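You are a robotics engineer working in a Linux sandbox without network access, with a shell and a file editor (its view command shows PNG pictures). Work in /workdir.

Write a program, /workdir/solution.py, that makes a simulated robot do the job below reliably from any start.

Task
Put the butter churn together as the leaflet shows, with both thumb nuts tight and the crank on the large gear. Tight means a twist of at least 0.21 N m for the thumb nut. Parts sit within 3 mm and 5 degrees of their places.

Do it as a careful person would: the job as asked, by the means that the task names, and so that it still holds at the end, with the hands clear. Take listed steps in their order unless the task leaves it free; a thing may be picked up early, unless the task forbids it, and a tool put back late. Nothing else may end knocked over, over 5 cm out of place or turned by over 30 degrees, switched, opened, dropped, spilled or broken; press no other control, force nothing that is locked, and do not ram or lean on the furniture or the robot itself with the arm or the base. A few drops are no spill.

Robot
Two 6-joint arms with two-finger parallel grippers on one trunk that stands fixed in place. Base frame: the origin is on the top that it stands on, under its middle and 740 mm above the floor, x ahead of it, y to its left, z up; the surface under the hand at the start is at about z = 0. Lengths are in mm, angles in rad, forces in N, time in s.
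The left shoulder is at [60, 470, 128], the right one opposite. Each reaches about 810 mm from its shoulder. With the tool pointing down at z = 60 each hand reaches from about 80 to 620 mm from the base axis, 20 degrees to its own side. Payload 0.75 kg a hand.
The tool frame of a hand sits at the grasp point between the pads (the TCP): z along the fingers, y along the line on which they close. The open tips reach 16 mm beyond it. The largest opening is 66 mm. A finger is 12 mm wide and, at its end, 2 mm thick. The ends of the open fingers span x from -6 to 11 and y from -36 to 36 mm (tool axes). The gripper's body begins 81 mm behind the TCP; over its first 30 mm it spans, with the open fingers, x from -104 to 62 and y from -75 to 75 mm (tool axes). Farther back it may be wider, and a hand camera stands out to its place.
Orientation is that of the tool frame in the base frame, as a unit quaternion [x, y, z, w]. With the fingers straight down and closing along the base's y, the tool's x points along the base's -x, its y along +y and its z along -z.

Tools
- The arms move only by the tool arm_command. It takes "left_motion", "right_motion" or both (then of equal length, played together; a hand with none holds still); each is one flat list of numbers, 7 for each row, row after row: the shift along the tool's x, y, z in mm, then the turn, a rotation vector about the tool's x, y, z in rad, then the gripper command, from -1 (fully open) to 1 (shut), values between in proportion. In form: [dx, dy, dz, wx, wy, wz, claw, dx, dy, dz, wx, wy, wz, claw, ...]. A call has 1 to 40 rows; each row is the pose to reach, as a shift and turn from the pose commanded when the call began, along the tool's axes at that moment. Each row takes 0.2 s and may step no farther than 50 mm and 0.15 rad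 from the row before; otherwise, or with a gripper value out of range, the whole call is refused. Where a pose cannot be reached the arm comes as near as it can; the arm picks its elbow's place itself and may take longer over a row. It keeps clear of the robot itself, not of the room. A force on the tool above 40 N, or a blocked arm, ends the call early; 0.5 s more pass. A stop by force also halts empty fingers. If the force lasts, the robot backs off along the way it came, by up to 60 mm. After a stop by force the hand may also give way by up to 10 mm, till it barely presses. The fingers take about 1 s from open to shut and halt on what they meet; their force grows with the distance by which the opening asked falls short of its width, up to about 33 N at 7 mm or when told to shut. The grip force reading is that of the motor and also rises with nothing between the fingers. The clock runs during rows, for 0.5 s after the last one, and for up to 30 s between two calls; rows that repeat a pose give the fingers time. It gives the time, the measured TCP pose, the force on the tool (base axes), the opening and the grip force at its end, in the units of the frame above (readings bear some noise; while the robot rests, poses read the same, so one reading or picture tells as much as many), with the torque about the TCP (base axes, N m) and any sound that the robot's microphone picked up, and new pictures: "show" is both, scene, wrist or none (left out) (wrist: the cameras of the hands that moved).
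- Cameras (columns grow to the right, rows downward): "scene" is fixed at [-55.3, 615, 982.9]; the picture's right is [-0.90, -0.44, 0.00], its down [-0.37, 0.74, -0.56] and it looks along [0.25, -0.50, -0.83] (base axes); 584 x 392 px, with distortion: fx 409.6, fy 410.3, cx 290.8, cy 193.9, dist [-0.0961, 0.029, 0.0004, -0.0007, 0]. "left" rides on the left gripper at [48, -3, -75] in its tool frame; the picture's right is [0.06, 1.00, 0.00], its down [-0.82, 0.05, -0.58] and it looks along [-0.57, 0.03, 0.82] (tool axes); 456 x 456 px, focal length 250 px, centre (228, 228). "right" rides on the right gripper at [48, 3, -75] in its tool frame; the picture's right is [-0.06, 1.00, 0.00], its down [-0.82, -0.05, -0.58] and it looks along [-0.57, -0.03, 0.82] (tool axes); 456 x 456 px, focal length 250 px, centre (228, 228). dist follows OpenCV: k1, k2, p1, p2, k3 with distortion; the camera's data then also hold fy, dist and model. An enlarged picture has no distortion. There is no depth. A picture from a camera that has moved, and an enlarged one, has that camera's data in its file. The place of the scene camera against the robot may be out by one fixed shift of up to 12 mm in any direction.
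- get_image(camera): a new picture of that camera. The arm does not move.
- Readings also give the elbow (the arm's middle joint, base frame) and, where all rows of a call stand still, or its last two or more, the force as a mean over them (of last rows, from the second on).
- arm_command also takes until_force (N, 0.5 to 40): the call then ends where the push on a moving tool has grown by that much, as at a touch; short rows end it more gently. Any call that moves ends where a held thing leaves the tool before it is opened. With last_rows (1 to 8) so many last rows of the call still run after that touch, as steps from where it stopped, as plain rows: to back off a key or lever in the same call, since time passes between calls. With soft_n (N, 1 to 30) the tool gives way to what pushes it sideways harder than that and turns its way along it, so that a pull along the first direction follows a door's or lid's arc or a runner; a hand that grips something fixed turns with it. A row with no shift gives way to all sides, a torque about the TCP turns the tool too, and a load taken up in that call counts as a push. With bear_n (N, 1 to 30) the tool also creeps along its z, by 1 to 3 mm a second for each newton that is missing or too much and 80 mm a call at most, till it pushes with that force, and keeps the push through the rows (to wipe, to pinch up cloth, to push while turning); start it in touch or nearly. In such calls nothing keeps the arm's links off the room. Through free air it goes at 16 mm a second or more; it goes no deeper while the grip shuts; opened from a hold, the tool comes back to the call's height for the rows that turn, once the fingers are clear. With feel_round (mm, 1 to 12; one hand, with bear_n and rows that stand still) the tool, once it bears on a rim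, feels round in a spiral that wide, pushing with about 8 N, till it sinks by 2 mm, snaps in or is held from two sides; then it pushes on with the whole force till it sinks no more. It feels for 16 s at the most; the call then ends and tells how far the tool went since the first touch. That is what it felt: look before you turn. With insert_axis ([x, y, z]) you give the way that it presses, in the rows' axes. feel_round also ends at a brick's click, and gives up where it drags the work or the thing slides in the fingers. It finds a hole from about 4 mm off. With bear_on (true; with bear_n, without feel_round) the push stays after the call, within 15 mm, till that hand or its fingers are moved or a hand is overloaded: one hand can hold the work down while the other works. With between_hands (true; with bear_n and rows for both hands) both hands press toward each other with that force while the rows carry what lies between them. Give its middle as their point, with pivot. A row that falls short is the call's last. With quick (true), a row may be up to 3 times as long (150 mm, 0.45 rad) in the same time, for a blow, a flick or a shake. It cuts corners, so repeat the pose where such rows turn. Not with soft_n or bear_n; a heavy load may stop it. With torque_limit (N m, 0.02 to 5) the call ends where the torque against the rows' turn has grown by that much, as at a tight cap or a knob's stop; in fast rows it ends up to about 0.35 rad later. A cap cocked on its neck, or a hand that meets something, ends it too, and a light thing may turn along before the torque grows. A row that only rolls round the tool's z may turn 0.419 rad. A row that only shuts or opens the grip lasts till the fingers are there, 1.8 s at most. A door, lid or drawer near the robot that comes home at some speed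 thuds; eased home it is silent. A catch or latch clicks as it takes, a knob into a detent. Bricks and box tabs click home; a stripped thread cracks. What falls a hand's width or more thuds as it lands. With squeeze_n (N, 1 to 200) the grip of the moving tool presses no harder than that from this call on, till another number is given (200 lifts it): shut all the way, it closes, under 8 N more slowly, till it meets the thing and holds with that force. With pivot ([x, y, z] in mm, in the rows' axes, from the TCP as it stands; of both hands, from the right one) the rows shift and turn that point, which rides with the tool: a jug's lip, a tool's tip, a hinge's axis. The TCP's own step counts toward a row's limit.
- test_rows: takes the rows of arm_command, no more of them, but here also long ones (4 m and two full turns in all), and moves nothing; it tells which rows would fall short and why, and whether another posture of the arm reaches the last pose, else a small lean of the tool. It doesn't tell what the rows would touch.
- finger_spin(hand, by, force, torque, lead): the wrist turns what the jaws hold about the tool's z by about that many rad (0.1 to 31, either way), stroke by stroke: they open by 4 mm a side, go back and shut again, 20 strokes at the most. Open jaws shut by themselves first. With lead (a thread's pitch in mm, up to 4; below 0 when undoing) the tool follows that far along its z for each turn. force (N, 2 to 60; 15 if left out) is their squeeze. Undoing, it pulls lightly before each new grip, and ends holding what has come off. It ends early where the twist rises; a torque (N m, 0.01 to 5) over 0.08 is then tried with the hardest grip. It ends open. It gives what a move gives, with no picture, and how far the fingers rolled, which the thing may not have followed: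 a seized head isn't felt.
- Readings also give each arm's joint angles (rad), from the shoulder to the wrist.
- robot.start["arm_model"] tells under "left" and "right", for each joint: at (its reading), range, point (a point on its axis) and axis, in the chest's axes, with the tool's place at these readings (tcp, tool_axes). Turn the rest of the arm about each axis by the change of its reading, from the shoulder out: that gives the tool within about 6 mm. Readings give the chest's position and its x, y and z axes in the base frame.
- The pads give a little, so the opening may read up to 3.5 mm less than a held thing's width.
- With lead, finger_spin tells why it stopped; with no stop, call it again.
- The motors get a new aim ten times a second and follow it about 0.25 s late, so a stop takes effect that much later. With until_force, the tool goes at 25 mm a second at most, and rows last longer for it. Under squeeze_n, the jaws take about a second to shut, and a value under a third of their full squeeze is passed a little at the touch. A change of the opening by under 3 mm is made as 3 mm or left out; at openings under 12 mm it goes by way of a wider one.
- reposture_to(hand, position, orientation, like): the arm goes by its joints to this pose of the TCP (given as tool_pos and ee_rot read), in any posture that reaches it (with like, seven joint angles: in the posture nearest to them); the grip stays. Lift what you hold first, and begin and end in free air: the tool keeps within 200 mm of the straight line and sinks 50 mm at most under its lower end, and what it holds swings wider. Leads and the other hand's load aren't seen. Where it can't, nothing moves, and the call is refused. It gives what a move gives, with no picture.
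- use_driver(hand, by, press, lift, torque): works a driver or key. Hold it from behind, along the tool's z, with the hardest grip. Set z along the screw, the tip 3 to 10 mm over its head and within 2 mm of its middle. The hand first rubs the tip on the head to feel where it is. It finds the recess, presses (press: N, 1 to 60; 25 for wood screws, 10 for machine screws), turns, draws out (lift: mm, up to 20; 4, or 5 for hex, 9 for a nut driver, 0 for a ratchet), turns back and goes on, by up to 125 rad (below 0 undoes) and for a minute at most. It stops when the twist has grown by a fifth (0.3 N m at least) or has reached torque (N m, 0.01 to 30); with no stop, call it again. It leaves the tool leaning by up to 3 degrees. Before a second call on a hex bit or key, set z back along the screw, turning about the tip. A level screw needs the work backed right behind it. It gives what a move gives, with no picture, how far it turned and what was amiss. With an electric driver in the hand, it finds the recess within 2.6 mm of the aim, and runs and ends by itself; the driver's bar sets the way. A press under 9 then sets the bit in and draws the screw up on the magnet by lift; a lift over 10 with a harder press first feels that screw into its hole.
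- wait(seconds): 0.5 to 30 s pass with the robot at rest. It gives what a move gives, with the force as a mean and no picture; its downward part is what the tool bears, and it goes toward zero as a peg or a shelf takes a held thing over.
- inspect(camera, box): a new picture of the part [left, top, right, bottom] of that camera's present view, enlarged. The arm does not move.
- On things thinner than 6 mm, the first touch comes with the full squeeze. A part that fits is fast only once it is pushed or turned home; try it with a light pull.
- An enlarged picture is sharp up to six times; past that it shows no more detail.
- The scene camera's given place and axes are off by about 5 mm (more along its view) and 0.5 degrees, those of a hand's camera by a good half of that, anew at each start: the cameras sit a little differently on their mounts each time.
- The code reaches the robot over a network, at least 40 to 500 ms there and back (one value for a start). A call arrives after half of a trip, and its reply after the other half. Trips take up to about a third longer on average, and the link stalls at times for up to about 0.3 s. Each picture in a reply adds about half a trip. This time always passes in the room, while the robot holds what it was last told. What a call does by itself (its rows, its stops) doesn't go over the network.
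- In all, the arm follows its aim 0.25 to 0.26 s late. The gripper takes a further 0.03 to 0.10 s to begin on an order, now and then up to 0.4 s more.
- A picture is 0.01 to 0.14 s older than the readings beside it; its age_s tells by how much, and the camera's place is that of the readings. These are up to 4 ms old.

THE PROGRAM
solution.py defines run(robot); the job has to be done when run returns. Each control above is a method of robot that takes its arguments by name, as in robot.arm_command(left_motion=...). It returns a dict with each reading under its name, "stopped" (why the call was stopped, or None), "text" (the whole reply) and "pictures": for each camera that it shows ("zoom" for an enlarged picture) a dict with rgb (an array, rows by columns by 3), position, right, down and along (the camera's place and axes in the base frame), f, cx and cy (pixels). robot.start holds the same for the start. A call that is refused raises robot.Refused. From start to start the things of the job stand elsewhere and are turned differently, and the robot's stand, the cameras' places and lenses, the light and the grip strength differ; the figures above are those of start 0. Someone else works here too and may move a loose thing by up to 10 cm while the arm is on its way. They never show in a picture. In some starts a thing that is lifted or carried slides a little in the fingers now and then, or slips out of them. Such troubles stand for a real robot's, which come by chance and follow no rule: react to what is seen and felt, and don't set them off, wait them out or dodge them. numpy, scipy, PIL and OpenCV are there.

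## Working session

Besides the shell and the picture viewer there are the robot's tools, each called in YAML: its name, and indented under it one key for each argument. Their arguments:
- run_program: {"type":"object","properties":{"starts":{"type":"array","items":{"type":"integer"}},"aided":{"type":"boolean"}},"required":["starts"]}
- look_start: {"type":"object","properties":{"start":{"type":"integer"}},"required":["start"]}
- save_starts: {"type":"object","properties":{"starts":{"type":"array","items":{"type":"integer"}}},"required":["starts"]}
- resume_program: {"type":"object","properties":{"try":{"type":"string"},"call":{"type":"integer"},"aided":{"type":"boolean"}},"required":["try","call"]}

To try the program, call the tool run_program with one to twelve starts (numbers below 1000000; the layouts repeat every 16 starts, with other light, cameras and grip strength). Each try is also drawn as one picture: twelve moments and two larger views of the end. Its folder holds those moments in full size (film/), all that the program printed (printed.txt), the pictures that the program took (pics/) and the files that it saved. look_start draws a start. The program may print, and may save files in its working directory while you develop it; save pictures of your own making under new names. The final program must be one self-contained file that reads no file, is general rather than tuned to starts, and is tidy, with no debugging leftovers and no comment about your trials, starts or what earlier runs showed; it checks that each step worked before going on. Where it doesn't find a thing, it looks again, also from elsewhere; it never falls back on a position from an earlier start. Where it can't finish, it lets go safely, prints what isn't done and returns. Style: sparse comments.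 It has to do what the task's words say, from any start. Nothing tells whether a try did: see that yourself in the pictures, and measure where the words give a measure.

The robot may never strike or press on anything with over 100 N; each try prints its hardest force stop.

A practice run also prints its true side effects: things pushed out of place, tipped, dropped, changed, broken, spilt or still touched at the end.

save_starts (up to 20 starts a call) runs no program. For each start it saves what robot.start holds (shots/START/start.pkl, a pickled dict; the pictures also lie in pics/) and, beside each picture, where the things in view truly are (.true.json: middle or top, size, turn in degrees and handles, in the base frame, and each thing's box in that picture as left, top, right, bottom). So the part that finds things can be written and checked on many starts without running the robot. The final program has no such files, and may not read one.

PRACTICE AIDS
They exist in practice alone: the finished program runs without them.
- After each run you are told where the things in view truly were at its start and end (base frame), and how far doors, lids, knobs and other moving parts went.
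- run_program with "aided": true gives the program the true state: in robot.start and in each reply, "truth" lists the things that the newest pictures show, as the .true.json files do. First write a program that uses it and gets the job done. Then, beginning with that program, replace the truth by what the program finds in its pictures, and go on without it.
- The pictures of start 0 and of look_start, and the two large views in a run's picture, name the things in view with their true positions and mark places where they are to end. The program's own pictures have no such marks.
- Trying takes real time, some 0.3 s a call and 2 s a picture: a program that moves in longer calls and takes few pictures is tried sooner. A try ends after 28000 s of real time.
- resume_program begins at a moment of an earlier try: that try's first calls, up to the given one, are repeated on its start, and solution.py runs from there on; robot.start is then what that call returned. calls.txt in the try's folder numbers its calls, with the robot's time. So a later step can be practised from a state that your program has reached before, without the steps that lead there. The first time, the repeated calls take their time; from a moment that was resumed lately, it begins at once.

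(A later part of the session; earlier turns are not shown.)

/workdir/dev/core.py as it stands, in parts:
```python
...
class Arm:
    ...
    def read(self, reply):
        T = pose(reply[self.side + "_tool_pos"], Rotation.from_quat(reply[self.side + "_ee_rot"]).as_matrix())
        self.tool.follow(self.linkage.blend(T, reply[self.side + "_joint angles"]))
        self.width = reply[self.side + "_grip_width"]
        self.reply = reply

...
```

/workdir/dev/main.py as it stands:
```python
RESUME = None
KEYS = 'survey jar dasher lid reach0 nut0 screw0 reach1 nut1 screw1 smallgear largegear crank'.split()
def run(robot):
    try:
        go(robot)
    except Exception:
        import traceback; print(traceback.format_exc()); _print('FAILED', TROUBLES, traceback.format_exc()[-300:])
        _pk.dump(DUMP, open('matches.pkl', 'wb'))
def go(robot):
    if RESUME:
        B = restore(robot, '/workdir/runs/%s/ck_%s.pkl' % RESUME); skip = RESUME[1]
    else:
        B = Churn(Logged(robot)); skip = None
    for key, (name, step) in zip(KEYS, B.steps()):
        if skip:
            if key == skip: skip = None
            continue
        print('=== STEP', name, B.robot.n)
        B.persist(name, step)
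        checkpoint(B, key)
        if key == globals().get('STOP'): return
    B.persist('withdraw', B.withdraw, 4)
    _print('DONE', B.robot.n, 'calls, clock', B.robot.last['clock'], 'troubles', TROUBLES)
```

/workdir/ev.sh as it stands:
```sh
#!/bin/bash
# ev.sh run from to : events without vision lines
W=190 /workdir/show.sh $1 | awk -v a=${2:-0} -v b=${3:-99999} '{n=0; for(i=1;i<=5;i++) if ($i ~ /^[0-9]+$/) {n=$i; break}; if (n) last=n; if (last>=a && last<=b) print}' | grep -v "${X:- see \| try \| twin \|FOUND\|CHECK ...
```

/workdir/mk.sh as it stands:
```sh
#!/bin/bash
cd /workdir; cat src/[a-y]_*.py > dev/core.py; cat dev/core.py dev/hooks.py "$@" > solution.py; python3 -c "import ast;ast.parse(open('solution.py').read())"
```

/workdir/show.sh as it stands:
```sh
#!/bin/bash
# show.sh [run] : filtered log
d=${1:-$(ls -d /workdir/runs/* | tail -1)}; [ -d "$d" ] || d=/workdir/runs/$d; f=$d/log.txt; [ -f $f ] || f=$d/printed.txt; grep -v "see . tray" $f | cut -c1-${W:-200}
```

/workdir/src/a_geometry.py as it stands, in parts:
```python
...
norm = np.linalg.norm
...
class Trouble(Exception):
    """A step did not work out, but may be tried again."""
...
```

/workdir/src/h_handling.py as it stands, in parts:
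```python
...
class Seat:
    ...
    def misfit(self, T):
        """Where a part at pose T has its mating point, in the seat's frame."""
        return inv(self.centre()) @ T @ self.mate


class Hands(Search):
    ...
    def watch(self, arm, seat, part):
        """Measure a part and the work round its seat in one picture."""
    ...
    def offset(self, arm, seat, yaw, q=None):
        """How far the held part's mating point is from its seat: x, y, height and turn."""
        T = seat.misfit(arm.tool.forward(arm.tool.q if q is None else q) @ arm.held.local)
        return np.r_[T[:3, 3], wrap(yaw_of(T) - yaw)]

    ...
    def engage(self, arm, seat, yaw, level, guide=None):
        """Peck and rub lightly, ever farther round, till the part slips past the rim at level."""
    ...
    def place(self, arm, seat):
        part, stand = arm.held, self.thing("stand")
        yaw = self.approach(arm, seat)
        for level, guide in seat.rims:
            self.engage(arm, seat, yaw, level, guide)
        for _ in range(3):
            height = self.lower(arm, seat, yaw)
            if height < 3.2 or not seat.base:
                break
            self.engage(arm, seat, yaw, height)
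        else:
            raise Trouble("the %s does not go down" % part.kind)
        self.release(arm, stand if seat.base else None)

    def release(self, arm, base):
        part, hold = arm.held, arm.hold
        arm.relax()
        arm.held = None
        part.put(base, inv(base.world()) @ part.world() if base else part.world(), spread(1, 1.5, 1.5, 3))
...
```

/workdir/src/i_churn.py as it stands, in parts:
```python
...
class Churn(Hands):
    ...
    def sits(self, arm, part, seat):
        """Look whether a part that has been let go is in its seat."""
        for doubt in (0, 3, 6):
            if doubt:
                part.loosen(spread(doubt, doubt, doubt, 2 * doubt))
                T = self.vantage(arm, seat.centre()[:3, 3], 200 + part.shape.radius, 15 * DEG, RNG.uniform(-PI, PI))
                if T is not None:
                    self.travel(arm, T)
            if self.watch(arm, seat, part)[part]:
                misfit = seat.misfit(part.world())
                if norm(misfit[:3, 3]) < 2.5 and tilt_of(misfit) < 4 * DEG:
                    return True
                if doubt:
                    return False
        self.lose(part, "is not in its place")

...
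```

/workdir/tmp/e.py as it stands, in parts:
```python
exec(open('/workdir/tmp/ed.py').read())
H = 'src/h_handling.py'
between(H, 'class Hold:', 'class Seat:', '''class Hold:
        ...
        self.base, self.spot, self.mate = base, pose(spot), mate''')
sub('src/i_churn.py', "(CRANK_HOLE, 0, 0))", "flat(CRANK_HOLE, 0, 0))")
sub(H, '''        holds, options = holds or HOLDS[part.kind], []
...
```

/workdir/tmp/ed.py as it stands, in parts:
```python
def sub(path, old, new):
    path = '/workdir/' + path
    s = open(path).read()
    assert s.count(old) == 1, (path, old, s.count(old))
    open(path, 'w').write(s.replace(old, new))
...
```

```bash
cd /workdir && C=150 ./ev.sh 049_start91 | awk '/put the jar/{f=1} /first stud/{f=0} /small gear/&&/STEP/{f=1} f' | grep -v "plan" | head -100; for f in runs/049_*/log.txt; do awk '/STEP put the dasher/{f=1} /STEP put the lid/{f=0} f&&/\[lower\]/{l=$0} f&&/\[sits\]/{print l, $0}' $f; done | cut -c1-130
```

```text
=== STEP put the jar in the stand 44
  [seize] 63 w 4.8 gf 29.6 off [-0.05  0.28  0.66 -0.1  -0.13  0.53]
  [gauge] 65 True w 4.8 in hand (-19.1 -46.2 112.7 | -10.7 3.9 yaw -23.6)
  [gauge] 70 True w 4.8 in hand (-18.8 -46.3 112.5 | -10.9 3.3 yaw -23.6)
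  [approach] 75 (0.4 -0.1 10.4 | -0.2 0.2 yaw 15.0) want yaw 15
    76 dip to 1.7 from [ 0.44 -0.1  10.43  0.01] got [0.24 0.52 7.24 0.24]
  [scrub] 77 r 1.0 [-0.37  0.19  3.85  0.24]
  [lower] 79 (-0.3 1.1 -0.6 | 0.0 0.0 yaw 15.3)
  [sits] 83 jar True (-0.4 1.1 -0.6 | 0.0 0.0 yaw 15.2)
=== STEP put the dasher in the jar 83
  [seize] 100 w 10.7 gf 29.9 off [ 0.9  -0.23  0.03 -0.12  0.13 -0.06]
  [gauge] 102 True w 10.7 in hand (1.5 0.2 118.8 | 0.0 0.0 yaw -0.1)
  [gauge] 105 True w 10.7 in hand (1.2 0.2 119.1 | -0.1 0.2 yaw -0.1)
  [approach] 108 (0.4 -1.2 16.0 | 0.0 0.0 yaw -75.2) want yaw 285
  [lower] 114 (0.6 0.3 -1.2 | -0.4 0.2 yaw -74.9)
  [seize] 131 w 10.7 gf 29.9 off [ 0.07 -0.12  0.29  0.22  0.25 -0.16]
  [gauge] 133 True w 10.7 in hand (4.9 -0.3 120.4 | 23.6 -0.8 yaw 179.8)
  [gauge] 137 True w 10.7 in hand (4.6 -0.4 120.4 | 23.5 -0.7 yaw 179.8)
  [approach] 142 (-1.2 0.6 117.7 | 0.2 -0.2 yaw -29.9) want yaw 330
  [lower] 152 (-0.6 1.8 -1.1 | -0.5 -0.1 yaw -30.4)
  [sits] 156 dasher True (-0.8 1.5 -0.9 | -0.2 -0.2 yaw -30.4)
=== STEP put the lid on 156
  [seize] 174 w 35.5 gf 30.1 off [-0.81  0.23  0.22  0.12 -0.05  0.2 ]
  !! STOP 175 stopped in row 7 (right hand): the held thing left the tool; the commanded pose is now the measured one
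  ## TROUBLE the right arm was stopped: stopped in row 7 (right hand): the held thing left the tool; the commanded pose is now the measured one
Could not yet put the lid on: the right arm was stopped: stopped in row 7 (right hand): the held thing left the tool; the commanded pose is now the me
    183 examine lid f425 n467 q0.93 (428.5 -350.1 4.1 | 0.4 0.2 yaw -91.9)
  [seize] 198 w 35.5 gf 30.0 off [ 0.33  1.62  1.34 -0.26  0.3  -0.27]
  [gauge] 200 True w 35.5 in hand (64.0 -0.0 21.9 | -0.3 0.2 yaw -179.0)
  [gauge] 204 True w 35.5 in hand (64.0 -0.0 21.6 | -0.1 0.2 yaw -179.0)
  [approach] 211 (-0.2 0.1 40.6 | -0.2 -0.1 yaw -0.1) want yaw 0
    214 dip to 30.3 from [-2.01  1.72 38.11 -0.04] got [-1.76  1.95 30.79 -0.06]
    218 dip to 22.3 from [ 0.48 -0.28 30.69 -0.04] got [ 0.65  0.67 22.53 -0.07]
  [lower] 222 (0.1 -0.5 6.0 | 0.5 -0.3 yaw -0.0)
    223 dip to 9.5 from [ 0.07 -0.47  6.05 -0.01] got [ 0.15 -0.66  7.12 -0.04]
    224 dip to 12.0 from [ 0.15 -0.66  7.12 -0.04] got [ 0.13 -0.67 13.66 -0.04]
    231 dip to 1.0 from [ 0.5  -0.04 11.57 -0.06] got [ 0.71 -0.31  2.4  -0.06]
  [lower] 233 (0.3 -0.3 -0.2 | 0.2 0.0 yaw -0.0)
  [sits] 237 lid True (0.3 -0.4 -0.5 | 0.1 0.1 yaw -0.1)
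=== STEP put on the small gear 523
  [seize] 540 w 13.3 gf 30.6 off [-1.17 -0.41  0.03  0.13 -0.15  0.44]
  [gauge] 542 True w 13.3 in hand (0.1 -0.2 30.3 | -0.0 12.1 yaw -89.5)
  [gauge] 546 True w 13.3 in hand (0.1 -0.3 30.3 | -0.1 11.9 yaw -89.6)
  [approach] 549 (-1.0 -0.7 24.7 | 0.0 0.2 yaw -90.0) want yaw 270
    555 dip to 14.3 from [ 0.96  0.21 36.68 -0.17] got [-1.03  0.15  3.86  0.09]
  [lower] 557 (-1.1 0.2 0.7 | -0.9 -0.2 yaw -89.2)
  [sits] 561 small gear True (-0.5 -0.5 1.1 | 0.1 -0.5 yaw -89.4)
=== STEP put on the large gear 561
  [seize] 577 w 18.9 gf 29.7 off [-0.46 -0.81  0.04  0.01 -0.06 -0.1 ]
  [gauge] 579 True w 18.9 in hand (-3.6 -1.6 29.2 | -21.1 -11.1 yaw 30.3)
  [gauge] 583 True w 18.9 in hand (-3.7 -1.6 29.3 | -21.4 -11.0 yaw 30.2)
  [approach] 586 (1.1 0.3 19.0 | -0.5 -0.2 yaw 116.0) want yaw 115
    588 dip to 12.5 from [ 0.42 -0.21 18.47 -0.21] got [-0.35 -0.08 13.35 -0.14]
  [lower] 594 (-0.5 0.6 0.8 | -0.1 0.0 yaw 114.4)
  [sits] 598 large gear True (-0.6 0.1 0.6 | 0.0 -0.6 yaw 114.4)
=== STEP put on the crank 598
  [seize] 613 w 20.7 gf 29.7 off [-0.03 -0.18 -0.07 -0.02 -0.06 -0.09]
  [gauge] 615 True w 20.7 in hand (-3.0 -0.0 18.0 | 22.9 -0.2 yaw -0.0)
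  [gauge] 619 True w 20.7 in hand (-3.7 -0.0 19.1 | 21.4 -0.1 yaw 0.2)
  [approach] 625 (0.6 1.0 17.5 | 0.2 -0.1 yaw -179.9) want yaw 180
    635 dip to 8.0 from [ 0.14 -0.53 18.63 -0.17] got [ 1.21  0.77 11.74 -0.15]
  [scrub] 636 r 1.0 [ 1.26  0.6  11.33  0.  ]
    637 dip to 14.8 from [ 1.26  0.6  11.33  0.  ] got [ 0.4   1.24 14.05  0.11]
    647 dip to 8.0 from [-0.01  0.17 16.08  0.06] got [0.16 0.01 8.12 0.07]
  [lower] 651 (-0.5 -0.9 -0.4 | 0.1 -0.1 yaw 179.9)
  [sits] 655 crank True (-0.5 -0.8 -0.4 | -0.5 -0.1 yaw 179.8)
  [lower] 130 (0.6 0.1 -1.3 | 0.1 0.1 yaw 30.0)   [sits] 134 dasher True (0.7 -0.3 -1.8 | 0.3 0.2 yaw 29.5)
  [lower] 147 (0.1 -1.8 0.7 | 0.3 0.4 yaw -44.8)   [sits] 151 dasher True (0.5 -2.0 0.2 | -0.0 0.5 yaw -44.7)
  [lower] 141 (-0.6 0.7 -0.4 | 0.4 0.0 yaw 105.0)   [sits] 145 dasher True (0.0 0.6 -0.5 | 0.1 0.2 yaw 104.8)
  [lower] 162 (-0.3 -0.1 -0.8 | 0.1 0.1 yaw -105.1)   [sits] 166 dasher True (-0.5 0.3 -1.3 | 0.3 0.1 yaw -105.0)
  [lower] 184 (0.5 0.5 -0.9 | 0.1 0.3 yaw 14.8)   [sits] 188 dasher True (0.9 0.3 -0.8 | -0.0 0.2 yaw 14.8)
  [lower] 136 (-0.0 0.1 -1.1 | 0.2 -0.0 yaw -0.2)   [sits] 140 dasher True (-1.5 0.8 -1.7 | 0.3 -0.3 yaw -0.3)
  [lower] 122 (0.8 -0.1 -1.8 | 0.1 -0.3 yaw -44.9)   [sits] 126 dasher True (0.4 0.4 -2.1 | 0.2 -0.3 yaw -44.9)
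  [lower] 225 (-0.3 0.6 -1.0 | -0.2 0.0 yaw -60.0)   [sits] 229 dasher True (-1.0 0.4 -1.4 | -0.1 0.3 yaw -59.8)
  [lower] 121 (-0.1 0.9 -1.3 | -0.1 -0.5 yaw -104.9)   [sits] 125 dasher True (0.2 1.0 -1.5 | -0.0 -0.4 yaw -104.8)
  [lower] 158 (0.4 1.3 -1.2 | -0.1 0.4 yaw -44.9)   [sits] 162 dasher True (0.2 1.3 -1.4 | 0.0 0.3 yaw -44.9)
  [lower] 152 (-0.6 1.8 -1.1 | -0.5 -0.1 yaw -30.4)   [sits] 156 dasher True (-0.8 1.5 -0.9 | -0.2 -0.2 yaw -30.4)
  [lower] 136 (0.4 0.1 -1.7 | 0.3 0.1 yaw -0.2)   [sits] 140 dasher True (0.7 -0.2 -2.0 | 0.4 0.1 yaw -0.3)
```

```bash
cd /workdir && cat > tmp/e1.py <<'E'
exec(open('tmp/ed.py').read())
sub('src/h_handling.py', '''            raise Trouble("the %s does not go down" % part.kind)
''', '''            raise Trouble("the %s does not go down" % part.kind)
        # A seat without a rim does not centre its part.
        for _ in range(3 if seat.base and not seat.rims else 0):
            if norm(self.offset(arm, seat, yaw)[:2]) > 0.7:
                self.engage(arm, seat, yaw, 1.5)
                self.watch(arm, seat, part)
''')
sub('src/i_churn.py', "if norm(misfit[:3, 3]) < 2.5 and tilt_of", "if norm(misfit[:2, 3]) < 2.5 and abs(misfit[2, 3]) < 2.8 and tilt_of")
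E
python3 tmp/e1.py; ./res.sh 049_start82 jar dasher; grep "CHECKPOINT jar" runs/049_start91/log.txt; C=150 ./ev.sh 049_start88 | awk '/put the jar/{f=1} /put the dasher/{f=0} f' | grep -v plan
```

```text
== CHECKPOINT jar call 97
== CHECKPOINT jar call 83
=== STEP put the jar in the stand 44
  [seize] 62 w 4.3 gf 30.5 off [-0.69  0.95  0.24 -0.19 -0.22 -0.39]
  [gauge] 64 True w 4.1 in hand (17.3 -48.8 118.1 | -21.5 -8.8 yaw 23.1)
  [gauge] 69 True w 4.1 in hand (17.1 -49.2 118.8 | -21.5 -8.8 yaw 23.2)
  [approach] 74 (-0.0 0.0 11.3 | 0.1 -0.0 yaw -29.9) want yaw 330
    84 dip to 1.7 from [ 0.6  -0.32  8.55 -0.14] got [ 0.69 -0.28  7.74 -0.16]
  [scrub] 85 r 1.0 [-1.29 -1.    5.01 -0.33]
    86 dip to 8.5 from [-1.29 -1.    5.01 -0.33] got [-0.23 -0.69  8.09 -0.25]
    91 dip to 1.7 from [-0.01  0.55  8.83 -0.04] got [-1.34  0.35  7.62 -0.14]
  [scrub] 92 r 1.5 [-2.34  0.4   4.45 -0.22]
    93 dip to 7.9 from [-2.34  0.4   4.45 -0.22] got [-3.19  0.71  6.52 -0.22]
    99 dip to 1.7 from [ 1.78 -0.26  8.88 -0.1 ] got [ 2.05 -0.55  7.01 -0.09]
  [scrub] 100 r 1.0 [-0.09 -0.69  4.14 -0.11]
  [lower] 102 (0.1 -0.6 2.4 | 0.3 0.1 yaw -30.0)
  [sits] 114 jar False (-6.0 -2.2 3.5 | 4.5 1.7 yaw -30.1)
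  [seize] 133 w 4.3 gf 30.1 off [-0.05 -0.4  -0.01 -0.03 -0.08 -0.25]
  [gauge] 135 True w 4.3 in hand (15.5 -47.3 111.9 | 0.2 -0.8 yaw -156.9)
  [gauge] 138 True w 4.3 in hand (15.9 -47.2 111.8 | 0.3 -1.0 yaw -156.5)
  [approach] 144 (0.4 -1.5 11.1 | -0.3 0.3 yaw -44.9) want yaw 315
    150 dip to 1.7 from [-0.95  0.51 13.25  0.11] got [-0.62  1.53  3.75  0.24]
  [lower] 152 (0.1 1.9 -0.2 | -0.3 -0.2 yaw -44.9)
  [sits] 156 jar True (0.1 1.9 -0.6 | -0.1 -0.2 yaw -45.0)
```

resume_program:
  try: "049_start82"
  call: 97

```text
start 82: the program ran to its end; ended at 263 s after 54 calls; force stops 0; side effects: none; picture: runs/050_start82/film.png
truly, at the start (base frame, mm): churn stand middle [319.0, 0.0, 82.0], turned 30.0 degrees; churn jar middle [382.0, 262.0, 64.0], turned -106.0 degrees; churn dasher middle [296.0, 413.0, 77.0], turned 55.0 degrees; churn lid middle [430.0, -290.0, 22.0], turned -90.0 degrees; small gear middle [338.0, -275.0, 14.0], turned -90.0 degrees; large gear middle [283.0, -201.0, 22.0], turned -26.0 degrees; churn crank middle [164.0, -254.0, 22.0], turned 84.0 degrees; thumb nut middle [470.0, 382.0, 12.0], turned 5.0 degrees; thumb nut middle [335.0, -397.0, 12.0], turned 103.0 degrees; churn leaflet middle [613.0, 30.0, 133.0], turned -90.0 degrees; grey prep tray middle [368.0, -290.0, 6.0], turned -90.0 degrees; teal prep tray middle [344.0, 330.0, 6.0], turned -106.0 degrees
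truly, at the end (base frame, mm): churn stand middle [319.0, 0.0, 82.0], turned 30.0 degrees; churn jar middle [319.0, -1.0, 76.0], turned -154.0 degrees; churn dasher middle [319.0, 0.0, 95.0], turned 44.0 degrees; churn lid middle [430.0, -290.0, 22.0], turned -90.0 degrees; small gear middle [338.0, -275.0, 14.0], turned -90.0 degrees; large gear middle [283.0, -201.0, 22.0], turned -26.0 degrees; churn crank middle [164.0, -254.0, 22.0], turned 84.0 degrees; thumb nut middle [470.0, 382.0, 12.0], turned 5.0 degrees; thumb nut middle [335.0, -397.0, 12.0], turned 103.0 degrees; churn leaflet middle [613.0, 30.0, 133.0], turned -90.0 degrees; napkin middle [326.0, -584.0, 18.0], its own corners [[304.0, -585.0, 1.0], [259.0, -657.0, 1.0], [353.0, -586.0, 1.0], [361.0, -460.0, 3.0]], 23% lying open; grey prep tray middle [368.0, -290.0, 6.0], turned -90.0 degrees; teal prep tray middle [344.0, 330.0, 6.0], turned -106.0 degrees
```

```bash
cd /workdir && C=150 ./ev.sh 050_start82 | grep -v plan; cat dev/tip.py
```

```text
=== STEP put the dasher in the jar 97
  ## TROUBLE the dasher is not where it was
Could not yet put the dasher in the jar: the dasher is not where it was
    113 examine dasher f780 n361 q0.83 (342.1 360.6 -0.2 | 0.3 -0.4 yaw 53.2)
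  [seize] 128 w 10.8 gf 26.9 off [ 0.09  0.59 -0.54 -0.08  0.11 -0.05]
  [gauge] 130 True w 10.8 in hand (0.3 0.8 120.4 | 2.9 10.9 yaw -104.8)
  [gauge] 134 True w 10.8 in hand (0.2 0.6 119.2 | 3.1 11.3 yaw -104.8)
  [approach] 137 (0.7 -0.5 117.4 | -0.3 0.2 yaw 14.8) want yaw 15
  [lower] 147 (0.3 0.5 -0.9 | -0.1 -0.0 yaw 14.7)
  [sits] 151 dasher True (0.4 0.4 -1.4 | -0.2 -0.4 yaw 14.6)
def tumble(B, part, turns=None):
    """Turn a part about 76 degrees farther over and let go."""
    hold = Pinch(part); hold.leans = -np.array([38, 32, 24]) * DEG
    if hold.tilt < 0.5: hold.turns = ANY_TURN if turns is None else turns
    _g = hold.grasps
    hold.grasps = lambda: ((-c, g) for c, g in _g())
    cost, _, grasp, arm = min((B.plan(arm, part, None, [hold]) for arm in B.arms), key=lambda p: p[0])
    assert cost < np.inf
    B.pick(arm, part, hold, grasp); del hold.grasps
    room, grasp = B.room(arm), inv(part.local)
    hand = Room(arm, [t for t in B.things if t is not part], hold.opening)
    axis = np.cross((0, 0, 1), grasp[:3, 2])
    for extra in (56, 50, 44, 38, 32):
        lie = part.shape.resting(turn(axis * (PI - tilt_of(grasp) + extra * DEG) / norm(axis)))
        for seat in islice(B.table_seats(part, [arm], lie), 3, 30):
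            seat.turns = [yaw for yaw in seat.turns if hand.cost(seat.world(yaw) @ grasp) < 3.5]
            if seat.turns and B.placing(room, grasp, seat)[0] < 5:
                seat.turns = [y for y in seat.turns if room.cost(seat.world(y, 24) @ grasp, 4) < 4]; seat.turns = [seat.turns[RNG.integers(len(seat.turns))]]
                B.place(arm, seat); part.forget(); B.locate(part)
                _print('tumbled', part.kind, P6(part.world()), B.robot.n)
                return
def run(robot):
    B = restore(robot, '/workdir/runs/%s/ck_%s.pkl' % RESUME)
    for name, times, turns in TIPS:
        part = B.nuts[0] if name == 'nut' else getattr(B, name)
        try:
            for _ in range(times): tumble(B, part, turns)
            checkpoint(B, 'tipped%s%d' % (name, times))
            for _ in range(3):
                if tilt_of(part.world()) > 35 * DEG:
                    B.right(part); _print('   righted', P6(part.world()), B.robot.n)
        except (Trouble, Halt, AssertionError) as t:
            _print('  TROUBLE', name, t, B.robot.n); B.recover(); B.empty_hands()
            if not part.known: B.things.remove(part)
```

```bash
cd /workdir && ./mk.sh dev/main.py
```

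```text
(no output)
```

run_program:
  starts: [93,94,95,96,97,98,99,100,101,102,103,104]

```text
start 93: the program ran to its end; ended at 1188 s after 681 calls; force stops 0; side effects: none; picture: runs/051_start93/film.png
truly, at the start (base frame, mm): churn stand middle [296.0, -18.0, 82.0], turned -146.0 degrees; churn jar middle [247.0, 202.0, 64.0], turned 77.0 degrees; churn dasher middle [302.0, 348.0, 77.0], turned -57.0 degrees; churn lid middle [374.0, -319.0, 22.0], turned -88.0 degrees; small gear middle [282.0, -307.0, 14.0], turned -88.0 degrees; large gear middle [240.0, -248.0, 22.0], turned -88.0 degrees; churn crank middle [229.0, -374.0, 26.0], turned -88.0 degrees; thumb nut middle [401.0, 263.0, 12.0], turned 70.0 degrees; thumb nut middle [287.0, -406.0, 12.0], turned -143.0 degrees; grey prep tray middle [312.0, -321.0, 6.0], turned -88.0 degrees; teal prep tray middle [307.0, 266.0, 6.0], turned -89.0 degrees; napkin middle [276.0, -634.0, 18.0], its own corners [[254.0, -635.0, 1.0], [208.0, -707.0, 1.0], [303.0, -636.0, 1.0], [311.0, -510.0, 3.0]], 23% lying open; churn leaflet middle [563.0, -44.0, 133.0], turned -93.0 degrees
truly, at the end (base frame, mm): churn stand middle [296.0, -14.0, 82.0], turned -143.0 degrees; churn jar middle [296.0, -14.0, 76.0], turned 112.0 degrees; churn dasher middle [296.0, -14.0, 95.0], turned -97.0 degrees; churn lid middle [296.0, -13.0, 148.0], turned -143.0 degrees; small gear middle [296.0, -13.0, 158.0], turned -6.0 degrees; large gear middle [321.0, -45.0, 166.0], turned -82.0 degrees; churn crank middle [317.0, -19.0, 191.0], turned 98.0 degrees; thumb nut middle [364.0, 38.0, 155.0], turned -55.0 degrees; thumb nut middle [228.0, -65.0, 155.0], turned -160.0 degrees; napkin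 middle [276.0, -634.0, 18.0], its own corners [[254.0, -635.0, 1.0], [208.0, -707.0, 1.0], [303.0, -636.0, 1.0], [311.0, -510.0, 3.0]], 23% lying open; grey prep tray middle [312.0, -321.0, 6.0], turned -88.0 degrees; teal prep tray middle [307.0, 266.0, 6.0], turned -89.0 degrees
DONE 681 calls, clock 1187.7 troubles []

start 94: the program ran to its end; ended at 1105 s after 566 calls; force stops 0; side effects: none; picture: runs/051_start94/film.png
truly, at the start (base frame, mm): churn stand middle [340.0, 73.0, 82.0], turned -145.0 degrees; churn jar middle [384.0, 331.0, 64.0], turned -100.0 degrees; churn dasher middle [390.0, 458.0, 77.0], turned 178.0 degrees; churn lid middle [430.0, -240.0, 22.0], turned -90.0 degrees; small gear middle [338.0, -225.0, 14.0], turned -90.0 degrees; large gear middle [298.0, -165.0, 22.0], turned -90.0 degrees; churn crank middle [167.0, -242.0, 22.0], turned -48.0 degrees; thumb nut middle [290.0, 367.0, 12.0], turned -19.0 degrees; thumb nut middle [337.0, -288.0, 12.0], turned 9.0 degrees; grey prep tray middle [368.0, -240.0, 6.0], turned -90.0 degrees; churn leaflet middle [603.0, 141.0, 133.0], turned -90.0 degrees; teal prep tray middle [340.0, 394.0, 6.0], turned -100.0 degrees; napkin middle [326.0, -534.0, 18.0], its own corners [[304.0, -535.0, 1.0], [259.0, -607.0, 1.0], [353.0, -536.0, 1.0], [361.0, -410.0, 3.0]], 23% lying open
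truly, at the end (base frame, mm): churn stand middle [336.0, 78.0, 82.0], turned -146.0 degrees; churn jar middle [337.0, 77.0, 76.0], turned -161.0 degrees; churn dasher middle [336.0, 77.0, 95.0], turned 109.0 degrees; churn lid middle [335.0, 77.0, 148.0], turned -146.0 degrees; small gear middle [335.0, 77.0, 158.0], turned 19.0 degrees; large gear middle [359.0, 44.0, 166.0], turned -147.0 degrees; churn crank middle [336.0, 30.0, 191.0], turned -147.0 degrees; thumb nut middle [406.0, 125.0, 155.0], turned -44.0 degrees; thumb nut middle [266.0, 30.0, 155.0], turned 6.0 degrees; napkin middle [326.0, -534.0, 18.0], its own corners [[304.0, -535.0, 1.0], [259.0, -607.0, 1.0], [353.0, -536.0, 1.0], [361.0, -410.0, 3.0]], 23% lying open; teal prep tray middle [340.0, 395.0, 6.0], turned -100.0 degrees; grey prep tray middle [368.0, -240.0, 6.0], turned -90.0 degrees
DONE 566 calls, clock 1104.3 troubles ['the dasher is not where it was']

start 95: the program ran to its end; ended at 1244 s after 687 calls; force stops 0; side effects: none; picture: runs/051_start95/film.png
truly, at the start (base frame, mm): churn stand middle [333.0, -42.0, 82.0], turned -3.0 degrees; churn jar middle [395.0, 276.0, 64.0], turned -100.0 degrees; churn dasher middle [289.0, 366.0, 77.0], turned -29.0 degrees; churn lid middle [430.0, -340.0, 22.0], turned -90.0 degrees; small gear middle [338.0, -325.0, 14.0], turned -90.0 degrees; large gear middle [298.0, -265.0, 22.0], turned -90.0 degrees; churn crank middle [166.0, -324.0, 22.0], turned -83.0 degrees; thumb nut middle [395.0, 382.0, 12.0], turned -170.0 degrees; thumb nut middle [343.0, -405.0, 12.0], turned 90.0 degrees; grey prep tray middle [368.0, -340.0, 6.0], turned -90.0 degrees; teal prep tray middle [351.0, 340.0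, 6.0], turned -100.0 degrees; napkin middle [326.0, -634.0, 18.0], its own corners [[304.0, -635.0, 1.0], [258.0, -707.0, 1.0], [353.0, -636.0, 1.0], [361.0, -510.0, 3.0]], 23% lying open; churn leaflet middle [613.0, -20.0, 133.0], turned -90.0 degrees
truly, at the end (base frame, mm): churn stand middle [331.0, -60.0, 82.0], turned -11.0 degrees; churn jar middle [331.0, -61.0, 76.0], turned 149.0 degrees; churn dasher middle [331.0, -59.0, 95.0], turned -72.0 degrees; churn lid middle [331.0, -59.0, 148.0], turned 169.0 degrees; small gear middle [332.0, -59.0, 158.0], turned -72.0 degrees; large gear middle [323.0, -99.0, 166.0], turned -89.0 degrees; churn crank middle [323.0, -73.0, 191.0], turned 91.0 degrees; thumb nut middle [247.0, -44.0, 155.0], turned 104.0 degrees; thumb nut middle [415.0, -75.0, 155.0], turned 47.0 degrees; napkin middle [326.0, -634.0, 18.0], its own corners [[304.0, -635.0, 1.0], [258.0, -707.0, 1.0], [353.0, -636.0, 1.0], [361.0, -510.0, 3.0]], 23% lying open; grey prep tray middle [368.0, -340.0, 6.0], turned -90.0 degrees; teal prep tray middle [351.0, 341.0, 6.0], turned -100.0 degrees
DONE 687 calls, clock 1243.7 troubles ['the left arm was stopped: stopped in row 20 (left hand): the', 'the right arm was stopped: stopped in row 6 (right hand): th']

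start 96: the program ran to its end; ended at 1090 s after 617 calls; force stops 0; side effects: none; picture: runs/051_start96/film.png
truly, at the start (base frame, mm): churn stand middle [304.0, 27.0, 82.0], turned 6.0 degrees; churn jar middle [445.0, 377.0, 64.0], turned -89.0 degrees; churn dasher middle [311.0, 461.0, 77.0], turned 52.0 degrees; churn lid middle [441.0, -282.0, 22.0], turned 81.0 degrees; small gear middle [338.0, -225.0, 14.0], turned -90.0 degrees; large gear middle [298.0, -165.0, 22.0], turned -90.0 degrees; churn crank middle [153.0, -281.0, 22.0], turned -26.0 degrees; thumb nut middle [475.0, 462.0, 12.0], turned -84.0 degrees; thumb nut middle [279.0, -348.0, 12.0], turned -24.0 degrees; grey prep tray middle [368.0, -240.0, 6.0], turned -90.0 degrees; teal prep tray middle [389.0, 432.0, 6.0], turned -89.0 degrees; napkin middle [326.0, -534.0, 18.0], its own corners [[304.0, -535.0, 1.0], [258.0, -607.0, 1.0], [353.0, -536.0, 1.0], [361.0, -410.0, 3.0]], 23% lying open; churn leaflet middle [613.0, 80.0, 133.0], turned -90.0 degrees
truly, at the end (base frame, mm): churn stand middle [303.0, 41.0, 82.0], turned 9.0 degrees; churn jar middle [303.0, 40.0, 76.0], turned -128.0 degrees; churn dasher middle [303.0, 41.0, 95.0], turned 9.0 degrees; churn lid middle [303.0, 42.0, 148.0], turned 8.0 degrees; small gear middle [303.0, 41.0, 158.0], turned -81.0 degrees; large gear middle [297.0, 82.0, 166.0], turned -139.0 degrees; churn crank middle [277.0, 65.0, 191.0], turned -139.0 degrees; thumb nut middle [387.0, 54.0, 155.0], turned 127.0 degrees; thumb nut middle [219.0, 29.0, 155.0], turned 66.0 degrees; napkin middle [326.0, -534.0, 18.0], its own corners [[304.0, -535.0, 1.0], [258.0, -607.0, 1.0], [353.0, -536.0, 1.0], [361.0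, -410.0, 3.0]], 23% lying open; teal prep tray middle [389.0, 432.0, 6.0], turned -89.0 degrees; grey prep tray middle [368.0, -241.0, 6.0], turned -90.0 degrees
DONE 617 calls, clock 1089.5 troubles []

start 97: the program ran to its end; ended at 1275 s after 642 calls; force stops 0; side effects: none; picture: runs/051_start97/film.png
truly, at the start (base frame, mm): churn stand middle [262.0, 250.0, 82.0], turned 104.0 degrees; churn jar middle [346.0, 545.0, 64.0], turned 178.0 degrees; churn dasher middle [221.0, 639.0, 77.0], turned -75.0 degrees; churn lid middle [382.0, -124.0, 22.0], turned -91.0 degrees; small gear middle [290.0, -107.0, 14.0], turned -91.0 degrees; large gear middle [274.0, -30.0, 22.0], turned 89.0 degrees; churn crank middle [124.0, -154.0, 22.0], turned 165.0 degrees; thumb nut middle [246.0, 501.0, 12.0], turned -59.0 degrees; thumb nut middle [294.0, -187.0, 12.0], turned 89.0 degrees; grey prep tray middle [320.0, -123.0, 6.0], turned -91.0 degrees; churn leaflet middle [563.0, 230.0, 133.0], turned -90.0 degrees; napkin middle [276.0, -384.0, 18.0], its own corners [[254.0, -385.0, 1.0], [209.0, -457.0, 1.0], [303.0, -386.0, 1.0], [311.0, -260.0, 3.0]], 23% lying open; teal prep tray middle [289.0, 595.0, 6.0], turned -75.0 degrees
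truly, at the end (base frame, mm): churn stand middle [253.0, 249.0, 82.0], turned 105.0 degrees; churn jar middle [255.0, 249.0, 76.0], turned 118.0 degrees; churn dasher middle [254.0, 249.0, 95.0], turned -136.0 degrees; churn lid middle [254.0, 249.0, 148.0], turned -75.0 degrees; small gear middle [254.0, 249.0, 158.0], turned -46.0 degrees; large gear middle [293.0, 259.0, 166.0], turned 116.0 degrees; churn crank middle [305.0, 235.0, 191.0], turned -64.0 degrees; thumb nut middle [232.0, 331.0, 155.0], turned -125.0 degrees; thumb nut middle [275.0, 167.0, 155.0], turned 134.0 degrees; napkin middle [276.0, -384.0, 18.0], its own corners [[254.0, -385.0, 1.0], [209.0, -457.0, 1.0], [303.0, -386.0, 1.0], [311.0, -260.0, 3.0]], 23% lying open; teal prep tray middle [289.0, 595.0, 6.0], turned -75.0 degrees
DONE 642 calls, clock 1274.9 troubles []

start 98: the program ran to its end; ended at 1075 s after 633 calls; force stops 0; side effects: none; picture: runs/051_start98/film.png
truly, at the start (base frame, mm): churn stand middle [319.0, 0.0, 82.0], turned 30.0 degrees; churn jar middle [382.0, 262.0, 64.0], turned -106.0 degrees; churn dasher middle [296.0, 413.0, 77.0], turned 55.0 degrees; churn lid middle [430.0, -290.0, 22.0], turned -90.0 degrees; small gear middle [338.0, -275.0, 14.0], turned -90.0 degrees; large gear middle [283.0, -201.0, 22.0], turned -26.0 degrees; churn crank middle [164.0, -254.0, 22.0], turned 84.0 degrees; thumb nut middle [470.0, 382.0, 12.0], turned 5.0 degrees; thumb nut middle [335.0, -397.0, 12.0], turned 103.0 degrees; churn leaflet middle [613.0, 30.0, 133.0], turned -90.0 degrees; grey prep tray middle [368.0, -290.0, 6.0], turned -90.0 degrees; teal prep tray middle [344.0, 330.0, 6.0], turned -106.0 degrees
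truly, at the end (base frame, mm): churn stand middle [315.0, 10.0, 82.0], turned 36.0 degrees; churn jar middle [314.0, 9.0, 76.0], turned -140.0 degrees; churn dasher middle [315.0, 11.0, 95.0], turned 35.0 degrees; churn lid middle [315.0, 10.0, 148.0], turned -144.0 degrees; small gear middle [315.0, 11.0, 158.0], turned -56.0 degrees; large gear middle [339.0, -22.0, 166.0], turned 21.0 degrees; churn crank middle [348.0, -47.0, 191.0], turned -69.0 degrees; thumb nut middle [383.0, 59.0, 155.0], turned -8.0 degrees; thumb nut middle [246.0, -40.0, 155.0], turned -162.0 degrees; napkin middle [326.0, -584.0, 18.0], its own corners [[304.0, -585.0, 1.0], [259.0, -657.0, 1.0], [353.0, -586.0, 1.0], [361.0, -460.0, 3.0]], 23% lying open; teal prep tray middle [344.0, 330.0, 6.0], turned -106.0 degrees; grey prep tray middle [368.0, -290.0, 6.0], turned -90.0 degrees
DONE 633 calls, clock 1074.6 troubles ['the large gear is not where it was', 'the right arm was stopped: stopped in row 6 (right hand): th']

start 99: the program ran to its end; ended at 1305 s after 642 calls; force stops 0; side effects: none; picture: runs/051_start99/film.png
truly, at the start (base frame, mm): churn stand middle [299.0, 58.0, 82.0], turned 95.0 degrees; churn jar middle [305.0, 278.0, 64.0], turned -149.0 degrees; churn dasher middle [236.0, 405.0, 77.0], turned -86.0 degrees; churn lid middle [380.0, -290.0, 22.0], turned -90.0 degrees; small gear middle [288.0, -300.0, 14.0], turned -13.0 degrees; large gear middle [248.0, -215.0, 22.0], turned -90.0 degrees; churn crank middle [134.0, -249.0, 22.0], turned 136.0 degrees; thumb nut middle [379.0, 412.0, 12.0], turned -132.0 degrees; thumb nut middle [293.0, -355.0, 12.0], turned 90.0 degrees; churn leaflet middle [559.0, 22.0, 133.0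], turned -90.0 degrees; grey prep tray middle [318.0, -290.0, 6.0], turned -90.0 degrees; teal prep tray middle [295.0, 348.0, 6.0], turned -86.0 degrees; napkin middle [276.0, -584.0, 18.0], its own corners [[254.0, -585.0, 1.0], [209.0, -657.0, 1.0], [303.0, -586.0, 1.0], [311.0, -460.0, 3.0]], 23% lying open
truly, at the end (base frame, mm): churn stand middle [297.0, 55.0, 82.0], turned 93.0 degrees; churn jar middle [298.0, 55.0, 76.0], turned -143.0 degrees; churn dasher middle [296.0, 55.0, 95.0], turned -131.0 degrees; churn lid middle [297.0, 55.0, 148.0], turned -87.0 degrees; small gear middle [297.0, 55.0, 158.0], turned -42.0 degrees; large gear middle [337.0, 58.0, 166.0], turned -164.0 degrees; churn crank middle [344.0, 32.0, 191.0], turned -74.0 degrees; thumb nut middle [292.0, 139.0, 155.0], turned -165.0 degrees; thumb nut middle [302.0, -30.0, 155.0], turned 148.0 degrees; napkin middle [276.0, -584.0, 18.0], its own corners [[254.0, -585.0, 1.0], [209.0, -657.0, 1.0], [303.0, -586.0, 1.0], [311.0, -460.0, 3.0]], 23% lying open; teal prep tray middle [295.0, 348.0, 6.0], turned -86.0 degrees; grey prep tray middle [318.0, -290.0, 6.0], turned -90.0 degrees
DONE 642 calls, clock 1304.8 troubles []

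start 100: the program ran to its end; ended at 1106 s after 666 calls; force stops 0; side effects: none; picture: runs/051_start100/film.png
truly, at the start (base frame, mm): churn stand middle [348.0, -50.0, 82.0], turned 172.0 degrees; churn jar middle [389.0, 273.0, 64.0], turned -77.0 degrees; churn dasher middle [302.0, 406.0, 77.0], turned -164.0 degrees; churn lid middle [428.0, -329.0, 22.0], turned -92.0 degrees; small gear middle [336.0, -310.0, 14.0], turned -92.0 degrees; large gear middle [299.0, -249.0, 22.0], turned -92.0 degrees; churn crank middle [152.0, -343.0, 22.0], turned 56.0 degrees; thumb nut middle [404.0, 409.0, 12.0], turned 8.0 degrees; thumb nut middle [329.0, -371.0, 12.0], turned -169.0 degrees; grey prep tray middle [366.0, -326.0, 6.0], turned -92.0 degrees; churn leaflet middle [613.0, -20.0, 133.0], turned -90.0 degrees; napkin middle [326.0, -634.0, 18.0], its own corners [[304.0, -635.0, 1.0], [259.0, -707.0, 1.0], [353.0, -636.0, 1.0], [361.0, -510.0, 3.0]], 23% lying open; teal prep tray middle [371.0, 342.0, 6.0], turned -85.0 degrees
truly, at the end (base frame, mm): churn stand middle [344.0, -67.0, 82.0], turned 166.0 degrees; churn jar middle [344.0, -69.0, 76.0], turned 179.0 degrees; churn dasher middle [344.0, -67.0, 95.0], turned 46.0 degrees; churn lid middle [344.0, -67.0, 148.0], turned 166.0 degrees; small gear middle [344.0, -66.0, 158.0], turned -42.0 degrees; large gear middle [334.0, -106.0, 166.0], turned -60.0 degrees; churn crank middle [321.0, -83.0, 191.0], turned 120.0 degrees; thumb nut middle [262.0, -46.0, 155.0], turned -77.0 degrees; thumb nut middle [426.0, -89.0, 155.0], turned 19.0 degrees; napkin middle [326.0, -634.0, 18.0], its own corners [[304.0, -635.0, 1.0], [259.0, -707.0, 1.0], [353.0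, -636.0, 1.0], [361.0, -510.0, 3.0]], 23% lying open; teal prep tray middle [371.0, 342.0, 6.0], turned -85.0 degrees; grey prep tray middle [366.0, -326.0, 6.0], turned -92.0 degrees
DONE 666 calls, clock 1105.6 troubles ['the left arm was stopped: stopped in row 5 (left hand): the ']

start 101: the program ran to its end; ended at 284 s after 162 calls; force stops 8, the hardest at 40 N; side effects: churn jar is still touched; picture: runs/051_start101/film.png
truly, at the start (base frame, mm): churn stand middle [311.0, -128.0, 82.0], turned -25.0 degrees; churn jar middle [449.0, 234.0, 64.0], turned -87.0 degrees; churn dasher middle [361.0, 367.0, 77.0], turned 127.0 degrees; churn lid middle [435.0, -382.0, 22.0], turned -91.0 degrees; small gear middle [343.0, -364.0, 14.0], turned -91.0 degrees; large gear middle [305.0, -304.0, 22.0], turned -91.0 degrees; churn crank middle [153.0, -357.0, 22.0], turned -81.0 degrees; thumb nut middle [359.0, 260.0, 12.0], turned 61.0 degrees; thumb nut middle [346.0, -445.0, 12.0], turned 89.0 degrees; grey prep tray middle [373.0, -380.0, 6.0], turned -91.0 degrees; teal prep tray middle [392.0, 287.0, 6.0], turned -87.0 degrees; napkin middle [326.0, -684.0, 18.0], its own corners [[304.0, -685.0, 1.0], [258.0, -757.0, 1.0], [353.0, -686.0, 1.0], [361.0, -560.0, 3.0]], 23% lying open
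truly, at the end (base frame, mm): churn stand middle [311.0, -127.0, 82.0], turned -25.0 degrees; churn jar middle [321.0, -99.0, 85.0], turned -94.0 degrees; churn dasher middle [361.0, 367.0, 77.0], turned 127.0 degrees; churn lid middle [435.0, -382.0, 22.0], turned -91.0 degrees; small gear middle [343.0, -364.0, 14.0], turned -91.0 degrees; large gear middle [305.0, -304.0, 22.0], turned -91.0 degrees; churn crank middle [153.0, -357.0, 22.0], turned -81.0 degrees; thumb nut middle [359.0, 260.0, 12.0], turned 61.0 degrees; thumb nut middle [346.0, -445.0, 12.0], turned 89.0 degrees; churn leaflet middle [613.0, -70.0, 133.0], turned -90.0 degrees; grey prep tray middle [373.0, -380.0, 6.0], turned -91.0 degrees; teal prep tray middle [392.0, 287.0, 6.0], turned -87.0 degrees; napkin middle [326.0, -684.0, 18.0], its own corners [[304.0, -685.0, 1.0], [258.0, -757.0, 1.0], [353.0, -686.0, 1.0], [361.0, -560.0, 3.0]], 23% lying open
FAILED ['the left arm was stopped: stopped in row 6 (left hand): the ', 'the left arm was stopped: stopped in row 5 (left hand): the ', 'the left arm was stopped: stopped in row 11 (left hand): the', 'the left arm was stopped: stopped in row 3 (left hand): the ', 'the left arm was stopped: stopped in row 5 (left hand): the ', 'the left arm was stopped: stopped in row 5 (left hand): the ', 'the left arm was stopped: stopped in row 6 (left hand): the ', 'the left arm was stopped: stopped in row 4 (left hand): the '] Traceback (most recent call last):
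  File "solution.py", line 2209, in run
    go(robot)
    ~~^^^^^^^
  File "solution.py", line 2223, in go
    B.persist(name, step)
    ~~~~~~~~~^^^^^^^^^^^^
  File "solution.py", line 2042, in persist
    raise Halt("no try worked")
churn.Halt: no try worked

start 102: the program ran to its end; ended at 1340 s after 678 calls; force stops 0; side effects: none; picture: runs/051_start102/film.png
truly, at the start (base frame, mm): churn stand middle [283.0, 36.0, 82.0], turned 136.0 degrees; churn jar middle [356.0, 330.0, 64.0], turned -96.0 degrees; churn dasher middle [236.0, 457.0, 77.0], turned -8.0 degrees; churn lid middle [380.0, -256.0, 22.0], turned -88.0 degrees; small gear middle [292.0, -260.0, 14.0], turned 13.0 degrees; large gear middle [261.0, -171.0, 22.0], turned -115.0 degrees; churn crank middle [235.0, -312.0, 26.0], turned -88.0 degrees; thumb nut middle [403.0, 439.0, 12.0], turned 169.0 degrees; thumb nut middle [282.0, -338.0, 12.0], turned -179.0 degrees; napkin middle [276.0, -584.0, 18.0], its own corners [[254.0, -585.0, 1.0], [208.0, -657.0, 1.0], [303.0, -586.0, 1.0], [311.0, -460.0, 3.0]], 23% lying open; grey prep tray middle [318.0, -259.0, 6.0], turned -88.0 degrees; teal prep tray middle [307.0, 390.0, 6.0], turned -96.0 degrees
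truly, at the end (base frame, mm): churn stand middle [285.0, 36.0, 82.0], turned 135.0 degrees; churn jar middle [286.0, 36.0, 76.0], turned -143.0 degrees; churn dasher middle [285.0, 37.0, 95.0], turned -105.0 degrees; churn lid middle [286.0, 37.0, 148.0], turned -45.0 degrees; small gear middle [286.0, 37.0, 158.0], turned -15.0 degrees; large gear middle [314.0, 65.0, 166.0], turned 178.0 degrees; churn crank middle [315.0, 92.0, 191.0], turned 88.0 degrees; thumb nut middle [225.0, 97.0, 155.0], turned 102.0 degrees; thumb nut middle [345.0, -24.0, 155.0], turned -156.0 degrees; napkin middle [276.0, -584.0, 18.0], its own corners [[254.0, -585.0, 1.0], [208.0, -657.0, 1.0], [303.0, -586.0, 1.0], [311.0, -460.0, 3.0]], 23% lying open; teal prep tray middle [307.0, 390.0, 6.0], turned -96.0 degrees; grey prep tray middle [318.0, -259.0, 6.0], turned -88.0 degrees
DONE 678 calls, clock 1340.0 troubles ['the left arm was stopped: stopped in row 9 (left hand): the ', 'the right arm was stopped: stopped in row 6 (right hand): th']

start 103: the program ran to its end; ended at 1459 s after 736 calls; force stops 0; side effects: none; picture: runs/051_start103/film.png
truly, at the start (base frame, mm): churn stand middle [293.0, 128.0, 82.0], turned 177.0 degrees; churn jar middle [239.0, 361.0, 64.0], turned 170.0 degrees; churn dasher middle [371.0, 382.0, 77.0], turned -45.0 degrees; churn lid middle [382.0, -249.0, 22.0], turned -92.0 degrees; small gear middle [290.0, -231.0, 14.0], turned -92.0 degrees; large gear middle [285.0, -158.0, 22.0], turned 174.0 degrees; churn crank middle [218.0, -200.0, 26.0], turned -104.0 degrees; thumb nut middle [281.0, 485.0, 12.0], turned 60.0 degrees; thumb nut middle [292.0, -311.0, 12.0], turned 88.0 degrees; grey prep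 tray middle [320.0, -247.0, 6.0], turned -92.0 degrees; churn leaflet middle [563.0, 80.0, 133.0], turned -90.0 degrees; teal prep tray middle [310.0, 422.0, 6.0], turned -97.0 degrees
truly, at the end (base frame, mm): churn stand middle [293.0, 131.0, 82.0], turned 176.0 degrees; churn jar middle [293.0, 130.0, 76.0], turned 163.0 degrees; churn dasher middle [292.0, 131.0, 95.0], turned -49.0 degrees; churn lid middle [292.0, 131.0, 148.0], turned 176.0 degrees; small gear middle [292.0, 130.0, 158.0], turned -138.0 degrees; large gear middle [289.0, 91.0, 166.0], turned 131.0 degrees; churn crank middle [307.0, 71.0, 191.0], turned -49.0 degrees; thumb nut middle [208.0, 137.0, 155.0], turned -40.0 degrees; thumb nut middle [378.0, 124.0, 155.0], turned 10.0 degrees; napkin middle [276.0, -534.0, 18.0], its own corners [[254.0, -535.0, 1.0], [208.0, -607.0, 1.0], [303.0, -536.0, 1.0], [311.0, -410.0, 3.0]], 23% lying open; teal prep tray middle [310.0, 422.0, 6.0], turned -97.0 degrees; grey prep tray middle [320.0, -247.0, 6.0], turned -92.0 degrees
DONE 736 calls, clock 1459.2 troubles ['the nut is not where it was']

start 104: the program ran to its end; ended at 1024 s after 665 calls; force stops 0; side effects: none; picture: runs/051_start104/film.png
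truly, at the start (base frame, mm): churn stand middle [408.0, -64.0, 82.0], turned -76.0 degrees; churn jar middle [406.0, 306.0, 64.0], turned -65.0 degrees; churn dasher middle [249.0, 379.0, 77.0], turned -85.0 degrees; churn lid middle [430.0, -340.0, 22.0], turned -90.0 degrees; small gear middle [334.0, -398.0, 14.0], turned 14.0 degrees; large gear middle [298.0, -265.0, 22.0], turned -90.0 degrees; churn crank middle [277.0, -402.0, 26.0], turned 81.0 degrees; thumb nut middle [307.0, 277.0, 12.0], turned 42.0 degrees; thumb nut middle [343.0, -448.0, 12.0], turned 106.0 degrees; grey prep tray middle [368.0, -340.0, 6.0], turned -90.0 degrees; teal prep tray middle [333.0, 333.0, 6.0], turned -65.0 degrees; napkin middle [326.0, -634.0, 18.0], its own corners [[304.0, -635.0, 1.0], [258.0, -707.0, 1.0], [353.0, -636.0, 1.0], [361.0, -510.0, 3.0]], 23% lying open
truly, at the end (base frame, mm): churn stand middle [395.0, -43.0, 82.0], turned -71.0 degrees; churn jar middle [395.0, -43.0, 76.0], turned -145.0 degrees; churn dasher middle [396.0, -42.0, 95.0], turned 139.0 degrees; churn lid middle [396.0, -43.0, 148.0], turned -71.0 degrees; small gear middle [396.0, -42.0, 158.0], turned 48.0 degrees; large gear middle [434.0, -29.0, 166.0], turned -19.0 degrees; churn crank middle [426.0, -54.0, 191.0], turned -109.0 degrees; thumb nut middle [367.0, 37.0, 155.0], turned -14.0 degrees; thumb nut middle [423.0, -124.0, 155.0], turned 167.0 degrees; napkin middle [326.0, -634.0, 18.0], its own corners [[304.0, -635.0, 1.0], [258.0, -707.0, 1.0], [353.0, -636.0, 1.0], [361.0, -510.0, 3.0]], 23% lying open; teal prep tray middle [333.0, 333.0, 6.0], turned -65.0 degrees; grey prep tray middle [368.0, -340.0, 6.0], turned -90.0 degrees
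DONE 665 calls, clock 1024.4 troubles ['the right arm was stopped: stopped in row 6 (right hand): th']
```

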